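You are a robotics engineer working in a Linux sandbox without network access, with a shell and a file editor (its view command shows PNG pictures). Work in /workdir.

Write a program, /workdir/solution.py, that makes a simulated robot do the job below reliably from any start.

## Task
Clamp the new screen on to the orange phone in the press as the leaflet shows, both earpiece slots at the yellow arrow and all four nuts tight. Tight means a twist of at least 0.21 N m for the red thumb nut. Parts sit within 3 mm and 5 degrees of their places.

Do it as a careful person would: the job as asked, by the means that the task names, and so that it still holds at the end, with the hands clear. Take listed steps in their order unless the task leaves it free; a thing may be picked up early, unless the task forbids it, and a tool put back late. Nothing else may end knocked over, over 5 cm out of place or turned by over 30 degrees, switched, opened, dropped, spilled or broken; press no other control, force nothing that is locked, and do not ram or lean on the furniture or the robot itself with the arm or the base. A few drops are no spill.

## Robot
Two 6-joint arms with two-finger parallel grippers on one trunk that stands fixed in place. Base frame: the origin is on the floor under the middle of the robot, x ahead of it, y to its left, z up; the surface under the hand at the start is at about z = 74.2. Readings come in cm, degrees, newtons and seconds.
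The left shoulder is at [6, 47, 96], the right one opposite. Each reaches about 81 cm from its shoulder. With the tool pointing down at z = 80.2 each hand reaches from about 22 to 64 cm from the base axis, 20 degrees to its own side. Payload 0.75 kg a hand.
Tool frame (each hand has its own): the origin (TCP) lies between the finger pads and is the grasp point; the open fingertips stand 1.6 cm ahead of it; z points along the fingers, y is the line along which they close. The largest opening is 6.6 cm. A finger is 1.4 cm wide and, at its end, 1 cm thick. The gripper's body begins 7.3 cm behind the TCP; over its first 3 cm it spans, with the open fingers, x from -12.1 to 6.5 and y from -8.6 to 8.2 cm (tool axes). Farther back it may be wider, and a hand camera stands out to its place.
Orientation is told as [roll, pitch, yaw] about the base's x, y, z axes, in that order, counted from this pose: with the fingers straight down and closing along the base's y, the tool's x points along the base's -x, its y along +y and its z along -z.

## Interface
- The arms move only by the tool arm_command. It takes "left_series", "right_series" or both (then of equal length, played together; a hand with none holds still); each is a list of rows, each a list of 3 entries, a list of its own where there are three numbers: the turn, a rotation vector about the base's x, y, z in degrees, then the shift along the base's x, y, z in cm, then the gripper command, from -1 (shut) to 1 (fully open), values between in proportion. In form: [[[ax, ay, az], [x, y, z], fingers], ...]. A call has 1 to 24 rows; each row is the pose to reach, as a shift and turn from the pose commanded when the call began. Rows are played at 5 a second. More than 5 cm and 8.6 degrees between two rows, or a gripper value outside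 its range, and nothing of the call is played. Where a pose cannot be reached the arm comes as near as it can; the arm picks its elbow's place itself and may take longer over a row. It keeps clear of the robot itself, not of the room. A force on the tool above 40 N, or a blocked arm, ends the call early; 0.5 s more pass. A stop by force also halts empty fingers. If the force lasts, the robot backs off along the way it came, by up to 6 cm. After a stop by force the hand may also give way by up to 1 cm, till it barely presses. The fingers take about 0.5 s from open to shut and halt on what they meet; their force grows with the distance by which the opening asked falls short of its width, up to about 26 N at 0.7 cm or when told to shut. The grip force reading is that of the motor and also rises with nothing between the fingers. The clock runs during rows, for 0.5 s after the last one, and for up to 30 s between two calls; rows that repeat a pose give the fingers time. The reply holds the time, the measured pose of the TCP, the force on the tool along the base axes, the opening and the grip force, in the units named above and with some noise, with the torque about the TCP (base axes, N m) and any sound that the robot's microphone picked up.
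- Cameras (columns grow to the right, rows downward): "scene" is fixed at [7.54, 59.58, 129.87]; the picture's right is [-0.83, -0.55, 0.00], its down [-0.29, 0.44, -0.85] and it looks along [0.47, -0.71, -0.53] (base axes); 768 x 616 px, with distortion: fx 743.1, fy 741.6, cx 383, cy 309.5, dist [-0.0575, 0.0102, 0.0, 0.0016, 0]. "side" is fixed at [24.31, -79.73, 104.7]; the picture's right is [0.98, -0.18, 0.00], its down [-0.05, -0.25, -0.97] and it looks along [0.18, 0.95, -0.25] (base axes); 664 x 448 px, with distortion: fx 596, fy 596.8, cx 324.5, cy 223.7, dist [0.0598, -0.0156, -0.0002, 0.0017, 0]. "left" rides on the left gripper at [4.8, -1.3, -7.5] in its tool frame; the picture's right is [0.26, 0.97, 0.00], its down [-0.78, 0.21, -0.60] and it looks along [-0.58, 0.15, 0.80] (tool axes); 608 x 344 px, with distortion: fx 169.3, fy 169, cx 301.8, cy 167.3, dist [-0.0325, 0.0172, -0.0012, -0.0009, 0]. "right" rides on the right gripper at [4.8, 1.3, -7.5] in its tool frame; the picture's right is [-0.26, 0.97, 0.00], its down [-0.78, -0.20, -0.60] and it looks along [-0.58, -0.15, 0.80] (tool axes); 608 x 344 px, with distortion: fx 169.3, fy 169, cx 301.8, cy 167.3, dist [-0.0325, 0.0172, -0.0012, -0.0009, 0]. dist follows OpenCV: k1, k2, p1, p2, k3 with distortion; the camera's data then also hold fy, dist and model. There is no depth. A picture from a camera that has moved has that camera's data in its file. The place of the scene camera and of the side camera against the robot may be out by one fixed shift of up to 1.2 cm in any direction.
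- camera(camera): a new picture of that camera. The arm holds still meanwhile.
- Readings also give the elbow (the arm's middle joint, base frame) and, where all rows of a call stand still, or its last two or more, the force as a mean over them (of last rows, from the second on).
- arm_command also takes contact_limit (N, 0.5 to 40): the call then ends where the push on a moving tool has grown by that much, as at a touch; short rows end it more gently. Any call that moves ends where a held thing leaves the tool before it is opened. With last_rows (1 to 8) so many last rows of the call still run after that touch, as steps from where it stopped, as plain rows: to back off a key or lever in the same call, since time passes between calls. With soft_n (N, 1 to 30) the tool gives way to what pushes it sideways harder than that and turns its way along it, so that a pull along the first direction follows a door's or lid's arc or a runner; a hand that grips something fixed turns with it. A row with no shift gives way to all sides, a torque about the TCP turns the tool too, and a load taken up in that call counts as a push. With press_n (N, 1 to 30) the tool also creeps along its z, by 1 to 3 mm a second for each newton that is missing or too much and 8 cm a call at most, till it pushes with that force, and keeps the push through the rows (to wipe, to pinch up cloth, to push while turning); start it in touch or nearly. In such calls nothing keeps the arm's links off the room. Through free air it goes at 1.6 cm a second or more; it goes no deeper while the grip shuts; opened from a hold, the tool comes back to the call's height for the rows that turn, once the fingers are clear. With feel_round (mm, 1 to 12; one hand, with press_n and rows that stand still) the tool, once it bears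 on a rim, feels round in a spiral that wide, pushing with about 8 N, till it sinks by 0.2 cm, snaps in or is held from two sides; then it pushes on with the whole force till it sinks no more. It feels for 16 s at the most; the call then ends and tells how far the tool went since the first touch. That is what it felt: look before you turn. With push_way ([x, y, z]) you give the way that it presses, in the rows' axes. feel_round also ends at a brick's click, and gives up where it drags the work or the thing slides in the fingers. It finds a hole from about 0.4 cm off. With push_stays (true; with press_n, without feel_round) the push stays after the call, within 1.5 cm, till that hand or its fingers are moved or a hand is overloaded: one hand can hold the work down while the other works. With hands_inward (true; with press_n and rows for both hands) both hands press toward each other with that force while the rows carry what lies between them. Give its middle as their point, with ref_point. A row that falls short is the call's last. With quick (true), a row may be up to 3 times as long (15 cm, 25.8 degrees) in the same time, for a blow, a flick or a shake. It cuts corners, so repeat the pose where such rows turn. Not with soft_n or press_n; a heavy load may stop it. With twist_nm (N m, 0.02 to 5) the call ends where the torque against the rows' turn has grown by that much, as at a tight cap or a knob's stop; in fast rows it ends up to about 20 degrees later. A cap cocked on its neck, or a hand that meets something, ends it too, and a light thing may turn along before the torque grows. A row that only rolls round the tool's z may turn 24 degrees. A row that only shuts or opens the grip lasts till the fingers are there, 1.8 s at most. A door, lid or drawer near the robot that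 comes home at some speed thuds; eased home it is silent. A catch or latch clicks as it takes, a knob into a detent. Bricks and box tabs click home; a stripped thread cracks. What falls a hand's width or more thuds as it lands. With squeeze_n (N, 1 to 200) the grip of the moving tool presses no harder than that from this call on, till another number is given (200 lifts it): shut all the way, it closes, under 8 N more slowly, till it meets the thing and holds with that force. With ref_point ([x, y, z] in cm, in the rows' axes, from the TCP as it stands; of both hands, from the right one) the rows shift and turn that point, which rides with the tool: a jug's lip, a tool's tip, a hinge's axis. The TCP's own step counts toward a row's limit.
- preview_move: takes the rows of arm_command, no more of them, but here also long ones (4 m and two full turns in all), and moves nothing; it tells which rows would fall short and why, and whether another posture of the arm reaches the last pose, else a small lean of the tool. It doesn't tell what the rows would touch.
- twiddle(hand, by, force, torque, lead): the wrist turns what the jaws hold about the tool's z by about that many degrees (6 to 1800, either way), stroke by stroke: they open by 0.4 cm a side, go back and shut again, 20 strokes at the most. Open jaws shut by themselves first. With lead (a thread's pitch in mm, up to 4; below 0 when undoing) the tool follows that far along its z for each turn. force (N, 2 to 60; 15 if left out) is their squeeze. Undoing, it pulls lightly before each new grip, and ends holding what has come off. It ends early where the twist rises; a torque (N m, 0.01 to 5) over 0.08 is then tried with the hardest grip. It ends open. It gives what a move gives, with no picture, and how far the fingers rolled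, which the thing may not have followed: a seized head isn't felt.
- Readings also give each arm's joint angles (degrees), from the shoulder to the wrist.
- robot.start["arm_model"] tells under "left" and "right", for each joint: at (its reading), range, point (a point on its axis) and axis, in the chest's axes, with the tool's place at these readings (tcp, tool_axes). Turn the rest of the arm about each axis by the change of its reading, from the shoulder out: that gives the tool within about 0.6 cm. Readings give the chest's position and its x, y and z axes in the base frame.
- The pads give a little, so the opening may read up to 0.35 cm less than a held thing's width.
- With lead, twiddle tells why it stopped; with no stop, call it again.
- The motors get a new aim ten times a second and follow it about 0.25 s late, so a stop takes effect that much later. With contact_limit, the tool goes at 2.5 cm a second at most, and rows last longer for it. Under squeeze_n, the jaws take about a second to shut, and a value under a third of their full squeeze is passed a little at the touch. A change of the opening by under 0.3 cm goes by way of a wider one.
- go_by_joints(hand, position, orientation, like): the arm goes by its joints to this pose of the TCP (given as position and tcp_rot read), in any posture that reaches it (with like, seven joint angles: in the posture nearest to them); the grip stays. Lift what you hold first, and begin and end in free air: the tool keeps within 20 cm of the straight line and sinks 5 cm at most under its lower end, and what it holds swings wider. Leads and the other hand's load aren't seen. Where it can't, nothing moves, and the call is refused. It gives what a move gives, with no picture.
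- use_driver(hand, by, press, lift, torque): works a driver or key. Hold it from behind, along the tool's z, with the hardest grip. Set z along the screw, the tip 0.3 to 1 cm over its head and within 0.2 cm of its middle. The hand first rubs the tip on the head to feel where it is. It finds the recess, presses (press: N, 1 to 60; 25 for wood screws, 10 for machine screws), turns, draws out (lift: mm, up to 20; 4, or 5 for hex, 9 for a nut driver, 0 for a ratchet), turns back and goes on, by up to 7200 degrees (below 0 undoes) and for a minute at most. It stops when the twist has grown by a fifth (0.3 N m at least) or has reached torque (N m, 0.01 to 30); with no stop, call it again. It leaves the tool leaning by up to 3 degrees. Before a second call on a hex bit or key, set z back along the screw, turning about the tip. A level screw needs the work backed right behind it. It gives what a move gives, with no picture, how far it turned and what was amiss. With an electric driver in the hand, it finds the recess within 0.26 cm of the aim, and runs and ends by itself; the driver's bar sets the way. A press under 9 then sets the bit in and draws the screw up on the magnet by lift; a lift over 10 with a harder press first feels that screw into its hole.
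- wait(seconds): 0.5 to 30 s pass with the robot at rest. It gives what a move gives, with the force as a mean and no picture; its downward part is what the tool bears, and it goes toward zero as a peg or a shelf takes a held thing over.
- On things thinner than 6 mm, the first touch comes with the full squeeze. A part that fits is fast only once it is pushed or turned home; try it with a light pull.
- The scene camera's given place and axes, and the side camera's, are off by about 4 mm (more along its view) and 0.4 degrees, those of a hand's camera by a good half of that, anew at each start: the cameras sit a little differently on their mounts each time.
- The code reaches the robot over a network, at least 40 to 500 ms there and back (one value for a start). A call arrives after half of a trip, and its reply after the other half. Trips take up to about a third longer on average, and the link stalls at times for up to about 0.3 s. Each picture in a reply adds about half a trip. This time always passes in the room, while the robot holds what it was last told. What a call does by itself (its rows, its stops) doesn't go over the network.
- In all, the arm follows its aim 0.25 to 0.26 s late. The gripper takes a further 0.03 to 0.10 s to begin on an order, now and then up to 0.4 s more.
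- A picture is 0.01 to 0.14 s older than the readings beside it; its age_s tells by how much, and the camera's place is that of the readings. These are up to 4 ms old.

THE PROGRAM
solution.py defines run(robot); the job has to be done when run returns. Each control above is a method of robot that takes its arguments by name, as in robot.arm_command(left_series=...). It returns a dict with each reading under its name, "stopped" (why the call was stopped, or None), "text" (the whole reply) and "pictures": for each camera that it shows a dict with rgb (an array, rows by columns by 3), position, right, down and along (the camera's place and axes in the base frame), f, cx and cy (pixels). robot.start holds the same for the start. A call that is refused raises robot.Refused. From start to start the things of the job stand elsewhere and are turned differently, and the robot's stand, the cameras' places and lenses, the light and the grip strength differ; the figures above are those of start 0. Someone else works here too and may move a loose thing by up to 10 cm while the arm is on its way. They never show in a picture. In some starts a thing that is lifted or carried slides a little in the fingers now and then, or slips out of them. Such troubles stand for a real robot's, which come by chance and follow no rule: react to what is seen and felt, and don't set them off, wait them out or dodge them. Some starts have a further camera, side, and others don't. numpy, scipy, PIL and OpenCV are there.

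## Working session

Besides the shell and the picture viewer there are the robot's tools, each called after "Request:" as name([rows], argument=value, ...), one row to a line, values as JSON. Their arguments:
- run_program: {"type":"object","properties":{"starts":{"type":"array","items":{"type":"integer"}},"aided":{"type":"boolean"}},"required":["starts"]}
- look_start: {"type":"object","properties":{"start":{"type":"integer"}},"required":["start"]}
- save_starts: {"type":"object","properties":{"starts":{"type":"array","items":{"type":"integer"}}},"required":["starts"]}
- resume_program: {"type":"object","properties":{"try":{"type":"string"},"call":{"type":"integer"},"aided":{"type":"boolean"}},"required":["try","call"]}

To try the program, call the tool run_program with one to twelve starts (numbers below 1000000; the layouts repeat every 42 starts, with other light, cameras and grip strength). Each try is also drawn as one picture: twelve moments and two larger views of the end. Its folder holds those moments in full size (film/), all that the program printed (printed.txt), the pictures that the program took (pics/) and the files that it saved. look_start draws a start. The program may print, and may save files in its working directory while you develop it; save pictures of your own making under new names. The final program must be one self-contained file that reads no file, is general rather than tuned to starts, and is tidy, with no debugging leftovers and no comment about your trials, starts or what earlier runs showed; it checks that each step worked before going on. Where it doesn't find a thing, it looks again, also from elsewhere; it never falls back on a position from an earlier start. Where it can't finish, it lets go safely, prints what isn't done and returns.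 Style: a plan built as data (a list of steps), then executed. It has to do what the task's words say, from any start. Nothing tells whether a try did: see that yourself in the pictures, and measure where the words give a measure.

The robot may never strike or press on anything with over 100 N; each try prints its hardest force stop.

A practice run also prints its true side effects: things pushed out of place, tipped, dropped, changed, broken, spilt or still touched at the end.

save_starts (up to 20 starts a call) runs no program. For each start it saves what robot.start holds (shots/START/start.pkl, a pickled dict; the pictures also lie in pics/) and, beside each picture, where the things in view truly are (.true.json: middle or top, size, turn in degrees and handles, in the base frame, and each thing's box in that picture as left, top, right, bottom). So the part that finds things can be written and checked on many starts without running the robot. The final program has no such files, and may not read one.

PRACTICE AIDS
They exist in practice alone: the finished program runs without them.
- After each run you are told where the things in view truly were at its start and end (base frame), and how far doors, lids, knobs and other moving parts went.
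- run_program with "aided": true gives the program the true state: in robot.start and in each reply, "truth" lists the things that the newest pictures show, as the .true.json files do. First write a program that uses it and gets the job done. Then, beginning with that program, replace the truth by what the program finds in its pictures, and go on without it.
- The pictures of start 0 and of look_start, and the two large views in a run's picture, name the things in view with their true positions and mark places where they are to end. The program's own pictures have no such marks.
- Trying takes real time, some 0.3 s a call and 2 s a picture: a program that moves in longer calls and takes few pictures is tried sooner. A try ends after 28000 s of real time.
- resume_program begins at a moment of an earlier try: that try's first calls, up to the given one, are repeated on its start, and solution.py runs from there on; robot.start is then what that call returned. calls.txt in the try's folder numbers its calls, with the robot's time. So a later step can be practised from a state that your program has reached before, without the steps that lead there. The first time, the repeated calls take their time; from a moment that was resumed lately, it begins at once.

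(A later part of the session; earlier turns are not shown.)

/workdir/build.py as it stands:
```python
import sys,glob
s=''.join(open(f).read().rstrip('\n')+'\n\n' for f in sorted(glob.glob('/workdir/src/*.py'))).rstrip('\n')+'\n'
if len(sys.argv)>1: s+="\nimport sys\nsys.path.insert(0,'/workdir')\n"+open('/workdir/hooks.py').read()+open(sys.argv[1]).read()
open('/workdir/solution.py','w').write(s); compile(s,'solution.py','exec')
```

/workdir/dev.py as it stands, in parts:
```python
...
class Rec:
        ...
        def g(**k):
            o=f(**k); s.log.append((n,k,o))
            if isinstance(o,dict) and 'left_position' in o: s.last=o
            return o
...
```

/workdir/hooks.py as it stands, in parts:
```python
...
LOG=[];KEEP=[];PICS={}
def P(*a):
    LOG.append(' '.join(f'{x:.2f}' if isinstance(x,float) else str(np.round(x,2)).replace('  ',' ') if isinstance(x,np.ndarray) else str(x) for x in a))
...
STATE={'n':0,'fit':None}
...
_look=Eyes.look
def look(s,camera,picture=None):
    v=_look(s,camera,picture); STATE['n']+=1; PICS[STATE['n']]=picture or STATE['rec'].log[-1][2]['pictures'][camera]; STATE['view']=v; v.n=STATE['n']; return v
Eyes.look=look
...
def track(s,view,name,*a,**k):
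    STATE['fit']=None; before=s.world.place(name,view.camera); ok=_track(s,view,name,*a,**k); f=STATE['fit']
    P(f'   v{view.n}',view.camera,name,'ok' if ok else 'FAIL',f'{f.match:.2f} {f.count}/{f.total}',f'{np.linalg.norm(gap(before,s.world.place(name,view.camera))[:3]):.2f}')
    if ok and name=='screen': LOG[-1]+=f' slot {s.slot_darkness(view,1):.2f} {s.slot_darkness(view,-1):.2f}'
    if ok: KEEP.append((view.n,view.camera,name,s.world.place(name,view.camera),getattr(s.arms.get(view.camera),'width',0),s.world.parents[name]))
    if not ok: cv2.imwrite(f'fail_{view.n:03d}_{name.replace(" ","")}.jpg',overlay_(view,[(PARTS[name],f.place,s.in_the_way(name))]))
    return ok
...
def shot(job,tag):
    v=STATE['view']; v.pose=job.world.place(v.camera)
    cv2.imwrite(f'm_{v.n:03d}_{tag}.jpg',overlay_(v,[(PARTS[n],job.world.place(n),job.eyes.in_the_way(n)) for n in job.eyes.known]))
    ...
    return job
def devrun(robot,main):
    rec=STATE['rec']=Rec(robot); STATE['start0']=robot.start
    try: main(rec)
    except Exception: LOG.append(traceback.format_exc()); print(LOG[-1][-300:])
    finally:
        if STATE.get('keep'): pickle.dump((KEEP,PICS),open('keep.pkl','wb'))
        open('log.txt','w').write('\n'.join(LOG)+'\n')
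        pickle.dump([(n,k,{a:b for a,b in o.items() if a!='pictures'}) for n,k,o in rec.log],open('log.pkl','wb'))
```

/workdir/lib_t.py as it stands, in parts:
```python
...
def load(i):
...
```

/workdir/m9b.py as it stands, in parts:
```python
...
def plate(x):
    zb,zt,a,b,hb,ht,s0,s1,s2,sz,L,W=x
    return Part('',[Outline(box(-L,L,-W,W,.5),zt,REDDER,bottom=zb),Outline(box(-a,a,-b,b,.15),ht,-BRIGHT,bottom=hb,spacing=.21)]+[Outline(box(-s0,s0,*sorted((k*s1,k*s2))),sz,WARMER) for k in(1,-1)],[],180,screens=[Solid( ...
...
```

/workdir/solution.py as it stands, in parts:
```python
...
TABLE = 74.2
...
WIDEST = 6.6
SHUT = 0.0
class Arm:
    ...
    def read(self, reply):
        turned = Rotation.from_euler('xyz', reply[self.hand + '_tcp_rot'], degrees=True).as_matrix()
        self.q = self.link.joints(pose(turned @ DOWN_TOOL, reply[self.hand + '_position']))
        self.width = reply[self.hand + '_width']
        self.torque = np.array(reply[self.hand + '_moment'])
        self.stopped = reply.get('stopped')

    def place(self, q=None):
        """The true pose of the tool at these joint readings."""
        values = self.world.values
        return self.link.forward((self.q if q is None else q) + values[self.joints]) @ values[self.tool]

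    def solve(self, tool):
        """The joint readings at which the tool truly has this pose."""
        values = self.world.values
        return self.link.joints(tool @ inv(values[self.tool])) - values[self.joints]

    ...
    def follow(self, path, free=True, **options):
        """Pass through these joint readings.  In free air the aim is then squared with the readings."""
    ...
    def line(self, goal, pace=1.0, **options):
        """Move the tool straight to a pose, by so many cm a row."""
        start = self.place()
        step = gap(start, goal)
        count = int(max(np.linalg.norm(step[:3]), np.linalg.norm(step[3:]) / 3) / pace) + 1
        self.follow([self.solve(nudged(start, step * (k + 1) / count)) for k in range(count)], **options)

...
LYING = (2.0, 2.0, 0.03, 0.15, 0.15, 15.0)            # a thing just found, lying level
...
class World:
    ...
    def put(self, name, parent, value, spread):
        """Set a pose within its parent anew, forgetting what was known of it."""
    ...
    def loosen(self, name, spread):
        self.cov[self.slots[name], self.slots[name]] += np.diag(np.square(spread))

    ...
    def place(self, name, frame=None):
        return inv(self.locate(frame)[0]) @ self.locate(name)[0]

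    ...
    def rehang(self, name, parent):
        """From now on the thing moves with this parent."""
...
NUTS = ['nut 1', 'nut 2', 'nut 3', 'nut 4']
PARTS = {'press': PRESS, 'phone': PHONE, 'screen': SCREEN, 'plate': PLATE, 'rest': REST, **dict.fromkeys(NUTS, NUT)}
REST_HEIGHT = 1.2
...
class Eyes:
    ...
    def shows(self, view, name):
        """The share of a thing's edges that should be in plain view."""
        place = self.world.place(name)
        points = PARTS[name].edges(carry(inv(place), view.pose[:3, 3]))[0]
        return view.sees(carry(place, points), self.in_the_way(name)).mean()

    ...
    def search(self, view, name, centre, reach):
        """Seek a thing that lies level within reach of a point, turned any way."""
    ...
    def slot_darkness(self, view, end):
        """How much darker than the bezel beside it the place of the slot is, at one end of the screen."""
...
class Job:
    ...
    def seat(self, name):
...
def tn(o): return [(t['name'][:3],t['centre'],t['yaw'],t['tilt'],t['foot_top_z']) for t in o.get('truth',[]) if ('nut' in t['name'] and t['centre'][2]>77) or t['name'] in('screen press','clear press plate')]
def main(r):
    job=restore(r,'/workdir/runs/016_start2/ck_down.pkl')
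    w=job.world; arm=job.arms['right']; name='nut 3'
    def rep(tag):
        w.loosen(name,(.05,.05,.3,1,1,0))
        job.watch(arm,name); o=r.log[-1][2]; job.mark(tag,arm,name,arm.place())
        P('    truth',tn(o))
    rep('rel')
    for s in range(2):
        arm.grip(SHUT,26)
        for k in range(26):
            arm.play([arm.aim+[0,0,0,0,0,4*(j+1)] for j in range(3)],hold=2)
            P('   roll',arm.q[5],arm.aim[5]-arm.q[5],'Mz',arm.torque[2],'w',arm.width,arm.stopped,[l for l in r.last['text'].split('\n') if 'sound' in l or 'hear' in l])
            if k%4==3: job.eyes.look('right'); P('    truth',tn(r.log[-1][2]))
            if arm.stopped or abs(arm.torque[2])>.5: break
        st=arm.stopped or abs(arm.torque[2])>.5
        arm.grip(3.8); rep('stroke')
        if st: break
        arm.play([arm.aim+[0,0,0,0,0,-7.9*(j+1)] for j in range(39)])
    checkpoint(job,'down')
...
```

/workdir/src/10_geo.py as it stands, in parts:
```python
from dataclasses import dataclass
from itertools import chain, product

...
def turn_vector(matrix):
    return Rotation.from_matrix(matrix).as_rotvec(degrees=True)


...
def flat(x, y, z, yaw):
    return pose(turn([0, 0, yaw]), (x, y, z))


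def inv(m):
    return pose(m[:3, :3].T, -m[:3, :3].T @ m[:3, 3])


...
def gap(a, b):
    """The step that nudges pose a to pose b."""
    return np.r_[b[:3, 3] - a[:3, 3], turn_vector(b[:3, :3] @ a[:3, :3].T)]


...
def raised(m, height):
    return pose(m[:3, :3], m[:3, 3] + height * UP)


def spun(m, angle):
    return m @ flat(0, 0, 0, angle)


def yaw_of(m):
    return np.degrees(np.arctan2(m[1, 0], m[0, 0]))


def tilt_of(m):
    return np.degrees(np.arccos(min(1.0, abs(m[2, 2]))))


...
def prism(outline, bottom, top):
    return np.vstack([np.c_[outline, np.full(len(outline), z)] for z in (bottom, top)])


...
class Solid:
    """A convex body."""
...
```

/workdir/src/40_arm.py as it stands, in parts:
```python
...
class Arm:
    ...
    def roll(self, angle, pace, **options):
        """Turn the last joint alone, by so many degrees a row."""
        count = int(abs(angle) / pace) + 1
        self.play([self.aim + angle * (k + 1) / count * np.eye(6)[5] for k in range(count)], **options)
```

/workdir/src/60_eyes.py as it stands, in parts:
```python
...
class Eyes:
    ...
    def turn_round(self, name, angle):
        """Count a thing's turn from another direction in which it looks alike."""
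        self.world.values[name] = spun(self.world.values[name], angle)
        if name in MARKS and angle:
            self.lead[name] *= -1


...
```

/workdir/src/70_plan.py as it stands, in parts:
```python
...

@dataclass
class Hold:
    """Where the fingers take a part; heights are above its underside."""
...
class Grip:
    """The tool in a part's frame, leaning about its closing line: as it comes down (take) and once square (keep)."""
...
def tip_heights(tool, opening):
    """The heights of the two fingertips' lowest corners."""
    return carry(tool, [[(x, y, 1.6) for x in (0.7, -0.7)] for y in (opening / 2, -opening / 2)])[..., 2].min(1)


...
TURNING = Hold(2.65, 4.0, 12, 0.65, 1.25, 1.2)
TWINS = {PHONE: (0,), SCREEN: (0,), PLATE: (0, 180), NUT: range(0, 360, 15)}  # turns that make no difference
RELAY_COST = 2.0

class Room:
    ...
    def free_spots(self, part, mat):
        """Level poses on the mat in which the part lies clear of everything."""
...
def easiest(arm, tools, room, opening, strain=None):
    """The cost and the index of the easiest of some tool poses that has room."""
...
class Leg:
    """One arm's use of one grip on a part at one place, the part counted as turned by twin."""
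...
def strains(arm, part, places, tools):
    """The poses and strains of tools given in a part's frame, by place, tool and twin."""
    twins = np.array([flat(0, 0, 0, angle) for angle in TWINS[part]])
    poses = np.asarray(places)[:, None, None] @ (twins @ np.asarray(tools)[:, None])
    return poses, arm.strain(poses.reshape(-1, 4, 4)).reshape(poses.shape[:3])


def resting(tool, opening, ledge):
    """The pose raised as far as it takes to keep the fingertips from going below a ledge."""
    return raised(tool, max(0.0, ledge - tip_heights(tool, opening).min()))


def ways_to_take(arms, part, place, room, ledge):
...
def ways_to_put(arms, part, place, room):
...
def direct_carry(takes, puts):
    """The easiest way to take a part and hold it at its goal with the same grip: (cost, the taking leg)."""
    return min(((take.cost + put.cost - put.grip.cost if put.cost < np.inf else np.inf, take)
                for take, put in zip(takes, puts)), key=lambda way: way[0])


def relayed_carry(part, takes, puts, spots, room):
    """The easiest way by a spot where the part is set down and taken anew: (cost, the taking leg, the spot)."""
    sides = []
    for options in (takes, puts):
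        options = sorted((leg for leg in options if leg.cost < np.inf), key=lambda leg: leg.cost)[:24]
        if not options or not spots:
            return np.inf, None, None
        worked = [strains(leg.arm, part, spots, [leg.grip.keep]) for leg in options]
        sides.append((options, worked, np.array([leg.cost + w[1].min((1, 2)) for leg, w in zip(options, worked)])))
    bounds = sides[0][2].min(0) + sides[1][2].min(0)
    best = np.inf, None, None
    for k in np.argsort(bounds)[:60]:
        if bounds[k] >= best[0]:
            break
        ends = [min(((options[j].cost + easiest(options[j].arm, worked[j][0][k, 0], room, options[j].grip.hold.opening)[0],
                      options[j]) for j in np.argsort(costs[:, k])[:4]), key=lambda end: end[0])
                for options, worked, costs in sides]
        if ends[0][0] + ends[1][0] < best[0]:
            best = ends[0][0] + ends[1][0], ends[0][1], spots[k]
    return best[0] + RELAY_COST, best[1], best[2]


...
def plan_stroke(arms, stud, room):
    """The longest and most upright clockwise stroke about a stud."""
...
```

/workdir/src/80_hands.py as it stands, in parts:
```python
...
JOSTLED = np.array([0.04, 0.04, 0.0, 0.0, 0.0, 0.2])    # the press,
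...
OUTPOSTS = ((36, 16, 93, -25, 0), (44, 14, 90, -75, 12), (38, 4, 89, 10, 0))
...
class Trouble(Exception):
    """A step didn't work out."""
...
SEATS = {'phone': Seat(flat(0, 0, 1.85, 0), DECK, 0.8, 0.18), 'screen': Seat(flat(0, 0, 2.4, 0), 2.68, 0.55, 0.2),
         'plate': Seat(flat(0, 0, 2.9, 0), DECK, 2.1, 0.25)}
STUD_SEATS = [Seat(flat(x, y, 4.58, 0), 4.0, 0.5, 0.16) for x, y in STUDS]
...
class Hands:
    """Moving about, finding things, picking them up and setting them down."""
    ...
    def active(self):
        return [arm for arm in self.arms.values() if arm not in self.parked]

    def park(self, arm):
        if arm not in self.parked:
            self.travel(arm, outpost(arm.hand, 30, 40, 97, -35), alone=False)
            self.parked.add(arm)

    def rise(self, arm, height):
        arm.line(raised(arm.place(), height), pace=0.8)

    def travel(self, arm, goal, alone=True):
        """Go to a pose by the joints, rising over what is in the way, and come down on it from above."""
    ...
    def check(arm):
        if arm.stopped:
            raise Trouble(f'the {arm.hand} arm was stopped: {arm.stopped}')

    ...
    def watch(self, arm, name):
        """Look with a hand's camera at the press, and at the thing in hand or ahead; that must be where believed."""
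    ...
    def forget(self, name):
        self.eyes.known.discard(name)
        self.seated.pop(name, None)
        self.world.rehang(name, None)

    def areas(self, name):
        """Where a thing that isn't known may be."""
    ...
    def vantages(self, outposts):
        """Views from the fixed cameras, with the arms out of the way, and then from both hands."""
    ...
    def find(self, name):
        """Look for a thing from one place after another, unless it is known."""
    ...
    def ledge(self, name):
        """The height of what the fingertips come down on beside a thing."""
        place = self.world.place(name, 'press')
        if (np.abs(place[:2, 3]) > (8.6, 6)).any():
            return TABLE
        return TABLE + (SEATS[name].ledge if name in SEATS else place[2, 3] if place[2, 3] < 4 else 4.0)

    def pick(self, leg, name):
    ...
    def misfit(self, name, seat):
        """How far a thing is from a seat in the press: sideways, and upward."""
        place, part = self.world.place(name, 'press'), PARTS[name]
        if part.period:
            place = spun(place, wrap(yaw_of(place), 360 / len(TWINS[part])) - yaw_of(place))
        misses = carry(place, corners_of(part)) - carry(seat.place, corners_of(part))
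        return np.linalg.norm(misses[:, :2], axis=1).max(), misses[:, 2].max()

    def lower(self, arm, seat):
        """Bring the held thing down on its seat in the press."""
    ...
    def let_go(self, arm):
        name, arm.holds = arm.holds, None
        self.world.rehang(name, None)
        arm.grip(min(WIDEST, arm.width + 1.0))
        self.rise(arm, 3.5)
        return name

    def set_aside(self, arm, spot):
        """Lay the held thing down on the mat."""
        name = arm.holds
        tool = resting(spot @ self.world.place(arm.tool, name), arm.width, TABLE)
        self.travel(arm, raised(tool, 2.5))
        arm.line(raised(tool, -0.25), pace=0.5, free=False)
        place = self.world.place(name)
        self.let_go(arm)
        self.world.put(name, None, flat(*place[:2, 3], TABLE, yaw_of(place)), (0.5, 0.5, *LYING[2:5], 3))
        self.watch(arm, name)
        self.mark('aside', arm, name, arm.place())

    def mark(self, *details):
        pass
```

```bash
cd /workdir && python - <<'EOF'
f='src/70_plan.py'
s=open(f).read()
a=s.index('def relayed_carry'); b=s.index('@dataclass\nclass Stroke')
s=s[:a]+'''def relayed_carry(part, start, takes, puts, spots, room):
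    """The easiest way by a spot where the part is set down and taken anew: (cost, the taking leg, the spot)."""
    sides = []
    for options in (takes, puts):
        options = sorted((leg for leg in options if leg.cost < np.inf), key=lambda leg: leg.cost)[:24]
        if not options or not spots:
            return np.inf, None, None
        poses, strain = zip(*(strains(leg.arm, part, spots, [leg.grip.keep]) for leg in options))
        sides.append((options, poses, np.array([leg.cost + each.min((1, 2)) for leg, each in zip(options, strain)])))

    def easiest_at(k, options, poses, costs):
        ways = [(options[j], *easiest(options[j].arm, poses[j][k, 0], room, options[j].grip.hold.opening))
                for j in np.argsort(costs[:, k])[:4]]
        return min(((leg.cost + cost, leg, twin) for leg, cost, twin in ways), key=lambda way: way[0])

    detours = RELAY_COST + 0.02 * np.linalg.norm(np.array(spots)[:, :2, 3] - start[:2, 3], axis=1)
    bounds = detours + sides[0][2].min(0) + sides[1][2].min(0)
    best = np.inf, None, None
    for k in np.argsort(bounds)[:80]:
        if bounds[k] >= best[0]:
            break
        (first, leg, twin), (second, _, _) = (easiest_at(k, *side) for side in sides)
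        if detours[k] + first + second < best[0]:
            best = detours[k] + first + second, leg, spun(spots[k], TWINS[part][twin])
    return best


'''+s[b:]
s=s.replace("RELAY_COST = 2.0","RELAY_COST = 1.7")
open(f,'w').write(s)
f='src/80_hands.py'
s=open(f).read()
s=s.replace('''    def set_aside(self, arm, spot):
        """Lay the held thing down on the mat."""
        name = arm.holds
        tool = resting(spot @ self.world.place(arm.tool, name), arm.width, TABLE)
''','''    def set_aside(self, arm, seat=None):
        """Lay the held thing down on the mat, if need be where it can be taken up well for a seat."""
        name = arm.holds
        part, room, grip = PARTS[name], self.room(name), Grip(arm.hold, 0)
        grip.keep = self.world.place(arm.tool, name)
        held = [Leg(0.0, arm, grip, 0)]
        puts = ways_to_put(self.arms.values(), part, self.world.place('press') @ seat.place, room) if seat else held
        _, _, spot = relayed_carry(part, self.world.place(name), held, puts, room.free_spots(part, self.mat), room)
        if spot is None:
            raise Trouble(f'there is no room to set the {name} down')
        tool = resting(spot @ grip.keep, arm.width, TABLE)
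''')
open(f,'w').write(s)
EOF
cat > src/90_job.py <<'EOF'

# --------------------------------------------------------------------- job

PITCH = 0.125
NUT_DOWN = 3.97  # a nut this high is just short of the plate


class Job(Hands):
    """The steps of the job."""

    def survey(self):
        """Find everything, and learn how the arms and the cameras truly stand."""
        names = [name for name in PARTS if name != 'rest']
        for view in self.vantages(OUTPOSTS):
            for name in names:
                if name not in self.eyes.known:
                    self.eyes.search(view, name, self.areas(name))
                elif self.eyes.shows(view, name) > 0.5:
                    self.eyes.track(view, name)
        for name in names:
            self.find(name)
        if abs(self.eyes.lead['press']) < 0.5:
            raise Trouble('the arrow on the press was not seen')
        self.eyes.turn_round('press', 180 * (self.eyes.lead['press'] < 0))
        self.world.put('rest', None, raised(self.world.place('screen'), -REST_HEIGHT), LYING)
        self.eyes.known.add('rest')
        self.mat = Solid(prism(self.room().points[:-1, :2], TABLE - 1, TABLE + 9))

    def route(self, name, seat):
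        """The easiest way to a seat: (cost, the leg that takes the thing, whether it is set down on the way, name)."""
        if name in MARKS:
            self.eyes.turn_round(name, 180 * (self.eyes.lead[name] < 0))
        part, room, start = PARTS[name], self.room(name), self.world.place(name)
        takes = ways_to_take(self.arms.values(), part, start, room, self.ledge(name))
        puts = ways_to_put(self.arms.values(), part, self.world.place('press') @ seat.place, room)
        routes = [(*direct_carry(takes, puts), False, name)]
        if routes[0][0] > RELAY_COST + 1:
            routes.append((*relayed_carry(part, start, takes, puts, room.free_spots(part, self.mat), room)[:2], True, name))
        return min(routes, key=lambda route: route[0])

    def sits(self, name, seat):
        """Whether a thing lies in a seat; if so, it counts as a part of the press from now on."""
        aside, above = self.misfit(name, seat)
        if aside < seat.play + 0.05 and -0.8 < above < 0.2:
            self.world.rehang(name, 'press')
            self.seated[name] = seat
        return name in self.seated

    def bring(self, names, seat):
        """See that one of some like things lies in a seat, and give its name."""
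        self.find('press')
        for name in names:
            self.find(name)
            if self.sits(name, seat):
                return name
        self.aim_at = seat
        for _ in range(3):
            cost, leg, relayed, name = min((self.route(name, seat) for name in names), key=lambda route: route[0])
            self.mark('route', cost, leg, relayed, name)
            if cost == np.inf:
                raise Trouble(f'the {name} is out of reach')
            self.pick(leg, name)
            if not relayed:
                break
            self.set_aside(leg.arm, seat)
            names = [name]
        else:
            raise Trouble(f'no grip takes the {name} to its place')
        self.lower(leg.arm, seat)
        self.let_go(leg.arm)
        self.world.rehang(name, 'press')
        self.world.values[name][2, 3] = min(self.world.values[name][2, 3], seat.place[2, 3] + 0.1)
        self.world.loosen(name, (0.1, 0.1, 0.2, 1.5, 1.5, 1))
        self.watch(leg.arm, name)
        self.mark('left', leg.arm, name, leg.arm.place())
        if not self.sits(name, seat):
            raise Trouble(f'the {name} does not lie in its place')
        return name

    def lay(self, name):
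        self.bring([name], SEATS[name])

    # ---- the nuts

    def nut_on(self, stud):
        return next((name for name, seat in self.seated.items() if seat is STUD_SEATS[stud]), None)

    def nut_height(self, name):
        return self.world.place(name, 'press')[2, 3]

    def stroke_pose(self, name, stroke, angle=0.0):
        """The tool round a nut on its stud, so many degrees into a stroke."""
        return self.world.place('press') @ flat(*self.world.place(name, 'press')[:3, 3], stroke.start - angle) @ stroke.grip.keep

    def reach_round(self, name):
        """Bring open fingers round a nut on its stud, ready for a stroke."""
        stud = self.world.place('press') @ flat(*self.seated[name].place[:2, 3], NUT_DOWN, 0)
        stroke = plan_stroke(self.arms.values(), stud, self.room(name))
        self.mark('plan', stroke)
        if not stroke.sweep:
            raise Trouble(f'there is no room to turn the {name}')
        arm = stroke.arm
        arm.opening = TURNING.opening
        self.travel(arm, raised(self.stroke_pose(name, stroke), 2.2))
        self.align(arm, name, lambda: raised(self.stroke_pose(name, stroke), 2.2), [(0, 0, 1.6)], 0.2)
        arm.line(self.stroke_pose(name, stroke), pace=0.6)
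        self.check(arm)
        return stroke

    def swing(self, name, stroke, start, end, pace, **options):
        """Turn the hand about a stud from one angle of a stroke to another, by so many degrees a row."""
        arm = stroke.arm
        if stroke.grip.lean:
            angles = np.linspace(start, end, int(abs(end - start) / min(pace, 7)) + 2)
            path = np.array([arm.solve(self.stroke_pose(name, stroke, angle)) for angle in angles])
            offset = (arm.q - path[0]) * (arm.opening == SHUT)
            arm.follow(path[1:] + offset, free=arm.opening != SHUT, **options)
        else:
            arm.roll(end - start, pace, **options)

    def twist(self, name, stroke, angle, squeeze, pace, torque):
        """One stroke, from the look that centres the fingers till they are open again; gives the turn made."""
        arm = stroke.arm
        self.align(arm, name, lambda: self.stroke_pose(name, stroke), [(0, 0, 1.6)], 0.13, tries=4)
        arm.grip(SHUT, squeeze)
        if abs(arm.width - TURNING.width) > 0.35:
            raise Trouble(f'the fingers missed the {name}')
        before = arm.q[5]
        self.swing(name, stroke, 0, angle, pace, twist_nm=torque)
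        stopped = arm.stopped
        made = angle if not stopped else self.stroke_angle(name, stroke)
        self.mark('twist', arm, name, made, stopped)
        arm.grip(TURNING.opening)
        self.world.values[name][2, 3] -= PITCH * made / 360
        self.world.loosen(name, (0, 0, 0.01 + 0.4 * PITCH * made / 360, 0, 0, 0))
        self.world.loosen('press', 3 * JOSTLED)
        self.swing(name, stroke, made, 0, 21)
        self.check(arm)
        return made, stopped

    def stroke_angle(self, name, stroke):
        """How far into a stroke the hand is."""
        nut = stroke.arm.place() @ inv(stroke.grip.keep)
        return (stroke.start - yaw_of(inv(self.world.place('press')) @ nut) + 10) % 360 - 10

    def fit_nut(self, stud):
        """Put a nut on a stud and run it down to just short of the plate."""
        name = self.nut_on(stud) or self.bring([name for name in NUTS if name not in self.seated], STUD_SEATS[stud])
        stroke = self.reach_round(name)
        turned = 0.0
        while (left := (self.nut_height(name) - NUT_DOWN) * 360 / PITCH) > 45:
            if turned > 3600 or turned > 700 and self.nut_height(name) > 4.52:
                raise Trouble(f'the {name} does not go down its stud')
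            made, stopped = self.twist(name, stroke, min(left, stroke.sweep), TURNING.squeeze, 14, 0.2)
            turned += max(made, 90)
        self.watch(stroke.arm, name)
        self.rise(stroke.arm, 3)

    # ---- setbacks

    def recover(self):
        """Get back to empty hands, clear of the work."""
        for arm in self.active():
            name = arm.holds
            if name and abs(arm.width - arm.hold.width) > 0.5:
                arm.holds = None
                self.forget(name)
            if arm.holds:
                self.rise(arm, 1.5)
                self.set_aside(arm, self.aim_at)
            else:
                arm.grip(max(arm.opening, min(WIDEST, arm.width + 1.2)))
                self.rise(arm, 2.5)

    def withdraw(self):
        for arm in self.active():
            self.park(arm)


@dataclass
class Step:
    what: str
    act: Callable
    args: tuple = ()


PLAN = [Step('find the parts', Job.survey),
        Step('lay the phone in the press', Job.lay, ('phone',)),
        Step('lay the screen on the phone', Job.lay, ('screen',)),
        Step('lay the plate on the screen', Job.lay, ('plate',)),
        *(Step(f'screw a nut on to stud {stud + 1}', Job.fit_nut, (stud,)) for stud in range(4)),
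        Step('take the hands away', Job.withdraw)]
TRIES = 6


def attempt(robot, what, act, *args):
    try:
        act(*args)
    except (Trouble, robot.Refused) as trouble:
        print(f'{what}: {trouble}')
        return False
    return True


def carry_out(robot, job, plan):
    for done, step in enumerate(plan):
        job.mark('step', step.what)
        for _ in range(TRIES):
            if attempt(robot, step.what, step.act, job, *step.args):
                break
            attempt(robot, 'recover', job.recover)
        else:
            attempt(robot, 'withdraw', job.withdraw)
            print('Not done: ' + '; '.join(step.what for step in plan[done:]))
            return
    print('Done.')


def run(robot):
    carry_out(robot, Job(robot), PLAN)
EOF
sed -i 's/from itertools import chain, product/from itertools import chain, product\nfrom typing import Callable/' src/10_geo.py
python - <<'EOF'
f='/workdir/hooks.py'; s=open(f).read()
s=s.replace("""def look(s,camera,picture=None):
    v=_look(s,camera,picture); STATE['n']+=1; PICS[STATE['n']]=picture or STATE""","""def look(s,camera):
    v=_look(s,camera); STATE['n']+=1; PICS[STATE['n']]=STATE""")
s=s.replace("""    if ok and name=='screen': LOG[-1]+=f' slot {s.slot_darkness(view,1):.2f} {s.slot_darkness(view,-1):.2f}'""","""    if ok and name in MARKS: LOG[-1]+=f' lead {s.lead[name]:.2f}'""")
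a=s.index('def mark('); b=s.index('def devrun')
s=s[:a]+'''def NOW(): return f'#{len(STATE["rec"].log)-1} t={STATE["rec"].last["time_s"]:.0f}'
def mark(s,tag,*a):
    w=s.world; o=STATE['rec'].last
    if tag=='step': checkpoint(s,str(STATE.setdefault('step',0))); STATE['step']+=1; LOG[-1]+=' STEP '+a[0]+f' t={o["time_s"]:.0f}'; return
    if tag=='route':
        c,leg,rel,name=a; g=leg and leg.grip
        P(NOW(),'route',name,w.place(name)[:3,3],f'yaw {yaw_of(w.place(name)):.0f} cost',float(c),'relay' if rel else '',*([leg.arm.hand,'lean',g.lean,'skew',turn_vector((g.take@inv(g.keep))[:3,:3]).round(0),'w',g.hold.width] if leg else [])); return
    if tag=='plan': P(NOW(),'stroke',a[0].arm.hand,'lean',a[0].grip.lean,'sweep',a[0].sweep); return
    if tag=='twist':
        arm,name,made,st=a; P(NOW(),'  twist',name,f'{made:.0f}','z',s.nut_height(name),'Mz',arm.torque[2],'w',arm.width,'F',np.array(o[arm.hand+'_contact_force']).round(0),'P',w.place('press')[:2,3],f'{yaw_of(w.place("press")):.1f}',(st or '')[:60]); return
    arm,name,goal=a
    P(NOW(),tag,name,'miss',gap(goal,arm.place()).round(2),'w',arm.width,'Fz',o[arm.hand+'_contact_force'][2],'tips',tip_heights(w.place(arm.tool,name),arm.width),*(['in press',gap(np.eye(4),w.place(name,'press'))] if tag in('hover','seated','left') else [f'z {w.place(name)[2,3]-TABLE:.2f} tilt {tilt_of(w.place(name)):.1f}'])); shot(s,tag)
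Hands.mark=mark
_align=Hands.align
def align(s,*a,**k):
    n=STATE['n']; m=_align(s,*a,**k)
    if STATE['n']-n>2: P('  align',float(m),'looks',STATE['n']-n)
    return m
Hands.align=align
_attempt=attempt
def attempt(robot,what,act,*args):
    try: act(*args)
    except (Trouble,robot.Refused) as t: P(NOW(),'TROUBLE',what,':',str(t)[:200]); print(str(t)[:60]); return False
    return True
import cloudpk
def checkpoint(job,tag):
    rec=STATE['rec']
    d={'values':job.world.values,'parents':job.world.parents,'slots':job.world.slots,'cov':job.world.cov,'parked':[a.hand for a in job.parked],
       'arms':{h:{k:v for k,v in a.__dict__.items() if k not in('robot','world','link','hold')} for h,a in job.arms.items()},'start':STATE['start0'],
       'seated':{n:s.place for n,s in job.seated.items()},'mat':job.mat and job.mat.corners,'known':job.eyes.known,'lead':job.eyes.lead}
    pickle.dump(d,open(f'ck_{tag}.pkl','wb'))
    P('CHECKPOINT',tag,'call',len(rec.log)-1+STATE.get('base',0))
def restore(rec,path):
    d=pickle.load(open(path,'rb')); rec.start=STATE['start0']=d['start']; job=Job(rec); w=job.world
    w.values,w.parents,w.slots,w.cov=d['values'],d['parents'],d['slots'],d['cov']; job.eyes.known,job.eyes.lead=d['known'],d['lead']; job.parked={job.arms[h] for h in d['parked']}
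    job.seated={n:min(list(SEATS.values())+STUD_SEATS,key=lambda s:np.abs(s.place-p).sum()) for n,p in d['seated'].items()}; job.mat=None if d['mat'] is None else Solid(d['mat'])
    for h,a in job.arms.items(): a.__dict__.update(d['arms'][h])
    return job
'''.replace('import cloudpk\n','')+s[b:]
s+='''def main(r):
    if RESUME:
        job=restore(r,glob.glob(f'/workdir/runs/{RESUME[0]}*/ck_{RESUME[1]}.pkl')[0]); STATE['step']=RESUME[1]; STATE['base']=RESUME[2]
    else: job=Job(r)
    carry_out(r,job,PLAN[RESUME[1] if RESUME else 0:STOP])
    checkpoint(job,'end')
import glob
def run(robot): devrun(robot,main)
'''
open(f,'w').write(s)
open('/workdir/build.py','w').write('''"""build.py            clean final file
build.py dev [RUN STEP] [stop=N] [x.py]   with logging; RUN STEP resumes at that step's checkpoint"""
import sys,glob,re
s=''.join(open(f).read().rstrip('\\n')+'\\n\\n' for f in sorted(glob.glob('/workdir/src/*.py'))).rstrip('\\n')+'\\n'
a=sys.argv[1:]
if a:
    x=[f for f in a if f.endswith('.py')]; stop=next((int(f[5:]) for f in a if f.startswith('stop=')),None); r=[f for f in a[1:] if f.isdigit()]; R=None
    if r:
        d=glob.glob(f'/workdir/runs/{r[0]}*')[0]; call=int(re.search(f'CHECKPOINT {r[1]} call (\\\\d+)',open(d+'/log.txt').read()).group(1)); R=(r[0],int(r[1]),call); print('resume',d.split('/')[-1],call)
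    s+=f"\\nimport sys\\nsys.path.insert(0,'/workdir')\\nRESUME={R!r};STOP={stop}\\n"+open('/workdir/hooks.py').read()+''.join(open(f).read() for f in x)
else:
    s=re.sub(r'\\n    def mark\\(self, \\*details\\):\\n        pass\\n','',s); s=re.sub(r'(?m)^ *(self|job)\\.mark\\(.*\\n','',s)
s=re.sub(r'\\n{4,}','\\n\\n\\n',s)
open('/workdir/solution.py','w').write(s); compile(s,'solution.py','exec')
''')
EOF
python build.py dev
```

```text
(no output)
```

Request:
run_program(starts=[2,3])

```text
start 2: the program ran to its end; ended at 436 s after 257 calls; force stops 0; side effects: sp nut1 is still touched; picture: runs/018_start2/film.png
truly, at the start (base frame, cm): screen press middle [38.7, -0.6, 76.5], turned -90.0 degrees; orange phone middle [39.9, 15.2, 74.6], turned 175.0 degrees; new phone screen middle [57.5, 17.3, 75.6], turned 67.0 degrees; clear press plate middle [55.5, -7.5, 76.0], turned -104.0 degrees; red thumb nut middle [34.5, -13.2, 75.0], turned -44.0 degrees; red thumb nut middle [41.0, -25.7, 75.0], turned 171.0 degrees; red thumb nut middle [44.5, -15.0, 75.0], turned 139.0 degrees; red thumb nut middle [50.6, -24.3, 75.0], turned 116.0 degrees; screen rest middle [57.5, 17.3, 74.8], turned -113.0 degrees; new port board middle [39.0, 42.0, 75.6], turned 0.0 degrees; board rest middle [39.0, 42.0, 74.8], turned -90.0 degrees
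truly, at the end (base frame, cm): screen press middle [38.4, -0.8, 76.5], turned -93.0 degrees; orange phone middle [38.5, -0.8, 76.4], turned -92.0 degrees; new phone screen middle [38.5, -0.8, 76.8], turned -93.0 degrees; clear press plate middle [38.4, -0.8, 78.9], turned -92.0 degrees; red thumb nut middle [34.3, 4.4, 79.6], turned 118.0 degrees; red thumb nut middle [41.0, -25.7, 75.0], turned 171.0 degrees; red thumb nut middle [42.6, -6.0, 79.1], turned -12.0 degrees; red thumb nut middle [50.6, -24.3, 75.0], turned 116.0 degrees; yellow cloth middle [33.2, -54.7, 75.8]; screen rest middle [57.5, 17.3, 74.8], turned -113.0 degrees; blue tray middle [55.5, -55.5, 75.5], turned -90.0 degrees; press leaflet middle [74.7, -2.9, 87.3], turned -91.0 degrees; yellow scrap tray middle [55.5, 42.0, 75.1], turned -90.0 degrees
the plate is not where it was
row 1 steps farther than a row can; nothing moved
row 1 steps farther than a row can; nothing moved
row 1 steps farther than a row can; nothing moved
row 1 steps farther than a row can; nothing moved
row 1 steps farther than a row can; nothing moved
row 1 steps farther than a row can; nothing moved
row 1 steps farther than a row can; nothing moved
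row 1 steps farther than a row can; nothing moved
row 1 steps farther than a row can; nothing moved
row 1 steps farther than a row can; nothing moved
row 1 steps farther than a row can; nothing moved
row 1 steps farther than a row can; nothing moved
row 1 steps farther than a row can; nothing moved
Not done: screw a nut on to stud 2; screw a nut on to stud 3; screw a nut on to stud 4; take the hands away

start 3: the program ran to its end; ended at 778 s after 503 calls; force stops 4, the hardest at 40 N; side effects: sp nut1 is still touched; picture: runs/018_start3/film.png
truly, at the start (base frame, cm): screen press middle [46.1, 0.1, 76.5], turned -85.0 degrees; orange phone middle [46.2, 23.6, 74.6], turned -19.0 degrees; new phone screen middle [60.0, 23.8, 75.6], turned 90.0 degrees; clear press plate middle [61.7, 1.6, 76.0], turned -90.0 degrees; red thumb nut middle [39.4, -12.3, 75.0], turned -168.0 degrees; red thumb nut middle [43.2, -22.6, 75.0], turned -105.0 degrees; red thumb nut middle [47.6, -17.3, 75.0], turned -86.0 degrees; red thumb nut middle [39.4, -17.9, 75.0], turned -94.0 degrees; screen rest middle [60.0, 23.8, 74.8], turned -90.0 degrees; yellow cloth middle [38.2, -49.7, 75.8]
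truly, at the end (base frame, cm): screen press middle [45.9, -0.2, 76.5], turned -87.0 degrees; orange phone middle [45.9, -0.2, 76.4], turned -87.0 degrees; new phone screen middle [45.9, -0.2, 76.8], turned -87.0 degrees; clear press plate middle [45.9, -0.3, 78.9], turned -87.0 degrees; red thumb nut middle [41.2, 4.6, 79.6], turned 48.0 degrees; red thumb nut middle [61.4, 3.2, 75.0], turned -37.0 degrees; red thumb nut middle [47.6, -17.3, 75.0], turned -86.0 degrees; red thumb nut middle [50.5, -5.0, 79.2], turned -115.0 degrees; yellow cloth middle [38.2, -49.7, 75.8]; screen rest middle [60.0, 23.8, 74.8], turned -90.0 degrees; press leaflet middle [80.4, 4.2, 87.3], turned -90.0 degrees; blue tray middle [60.5, -50.5, 75.5], turned -90.0 degrees; new port board middle [44.0, 47.0, 75.6], turned 0.0 degrees; board rest middle [44.0, 47.0, 74.8], turned -90.0 degrees
the left arm was stopped: stopped in row 4 (left hand): the 
the left arm was stopped: stopped in row 4 (left hand): the 
the right arm was stopped: stopped in row 21 (right hand): t
the nut 2 is not where it was
the right arm was stopped: stopped in row 4 (right hand): th
row 1 steps farther than a row can; nothing moved
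row 1 steps farther than a row can; nothing moved
row 1 steps farther than a row can; nothing moved
row 1 steps farther than a row can; nothing moved
row 1 steps farther than a row can; nothing moved
row 1 steps farther than a row can; nothing moved
row 1 steps farther than a row can; nothing moved
row 1 steps farther than a row can; nothing moved
row 1 steps farther than a row can; nothing moved
row 1 steps farther than a row can; nothing moved
row 1 steps farther than a row can; nothing moved
row 1 steps farther than a row can; nothing moved
row 1 steps farther than a row can; nothing moved
Not done: screw a nut on to stud 2; screw a nut on to stud 3; screw a nut on to stud 4; take the hands away
```

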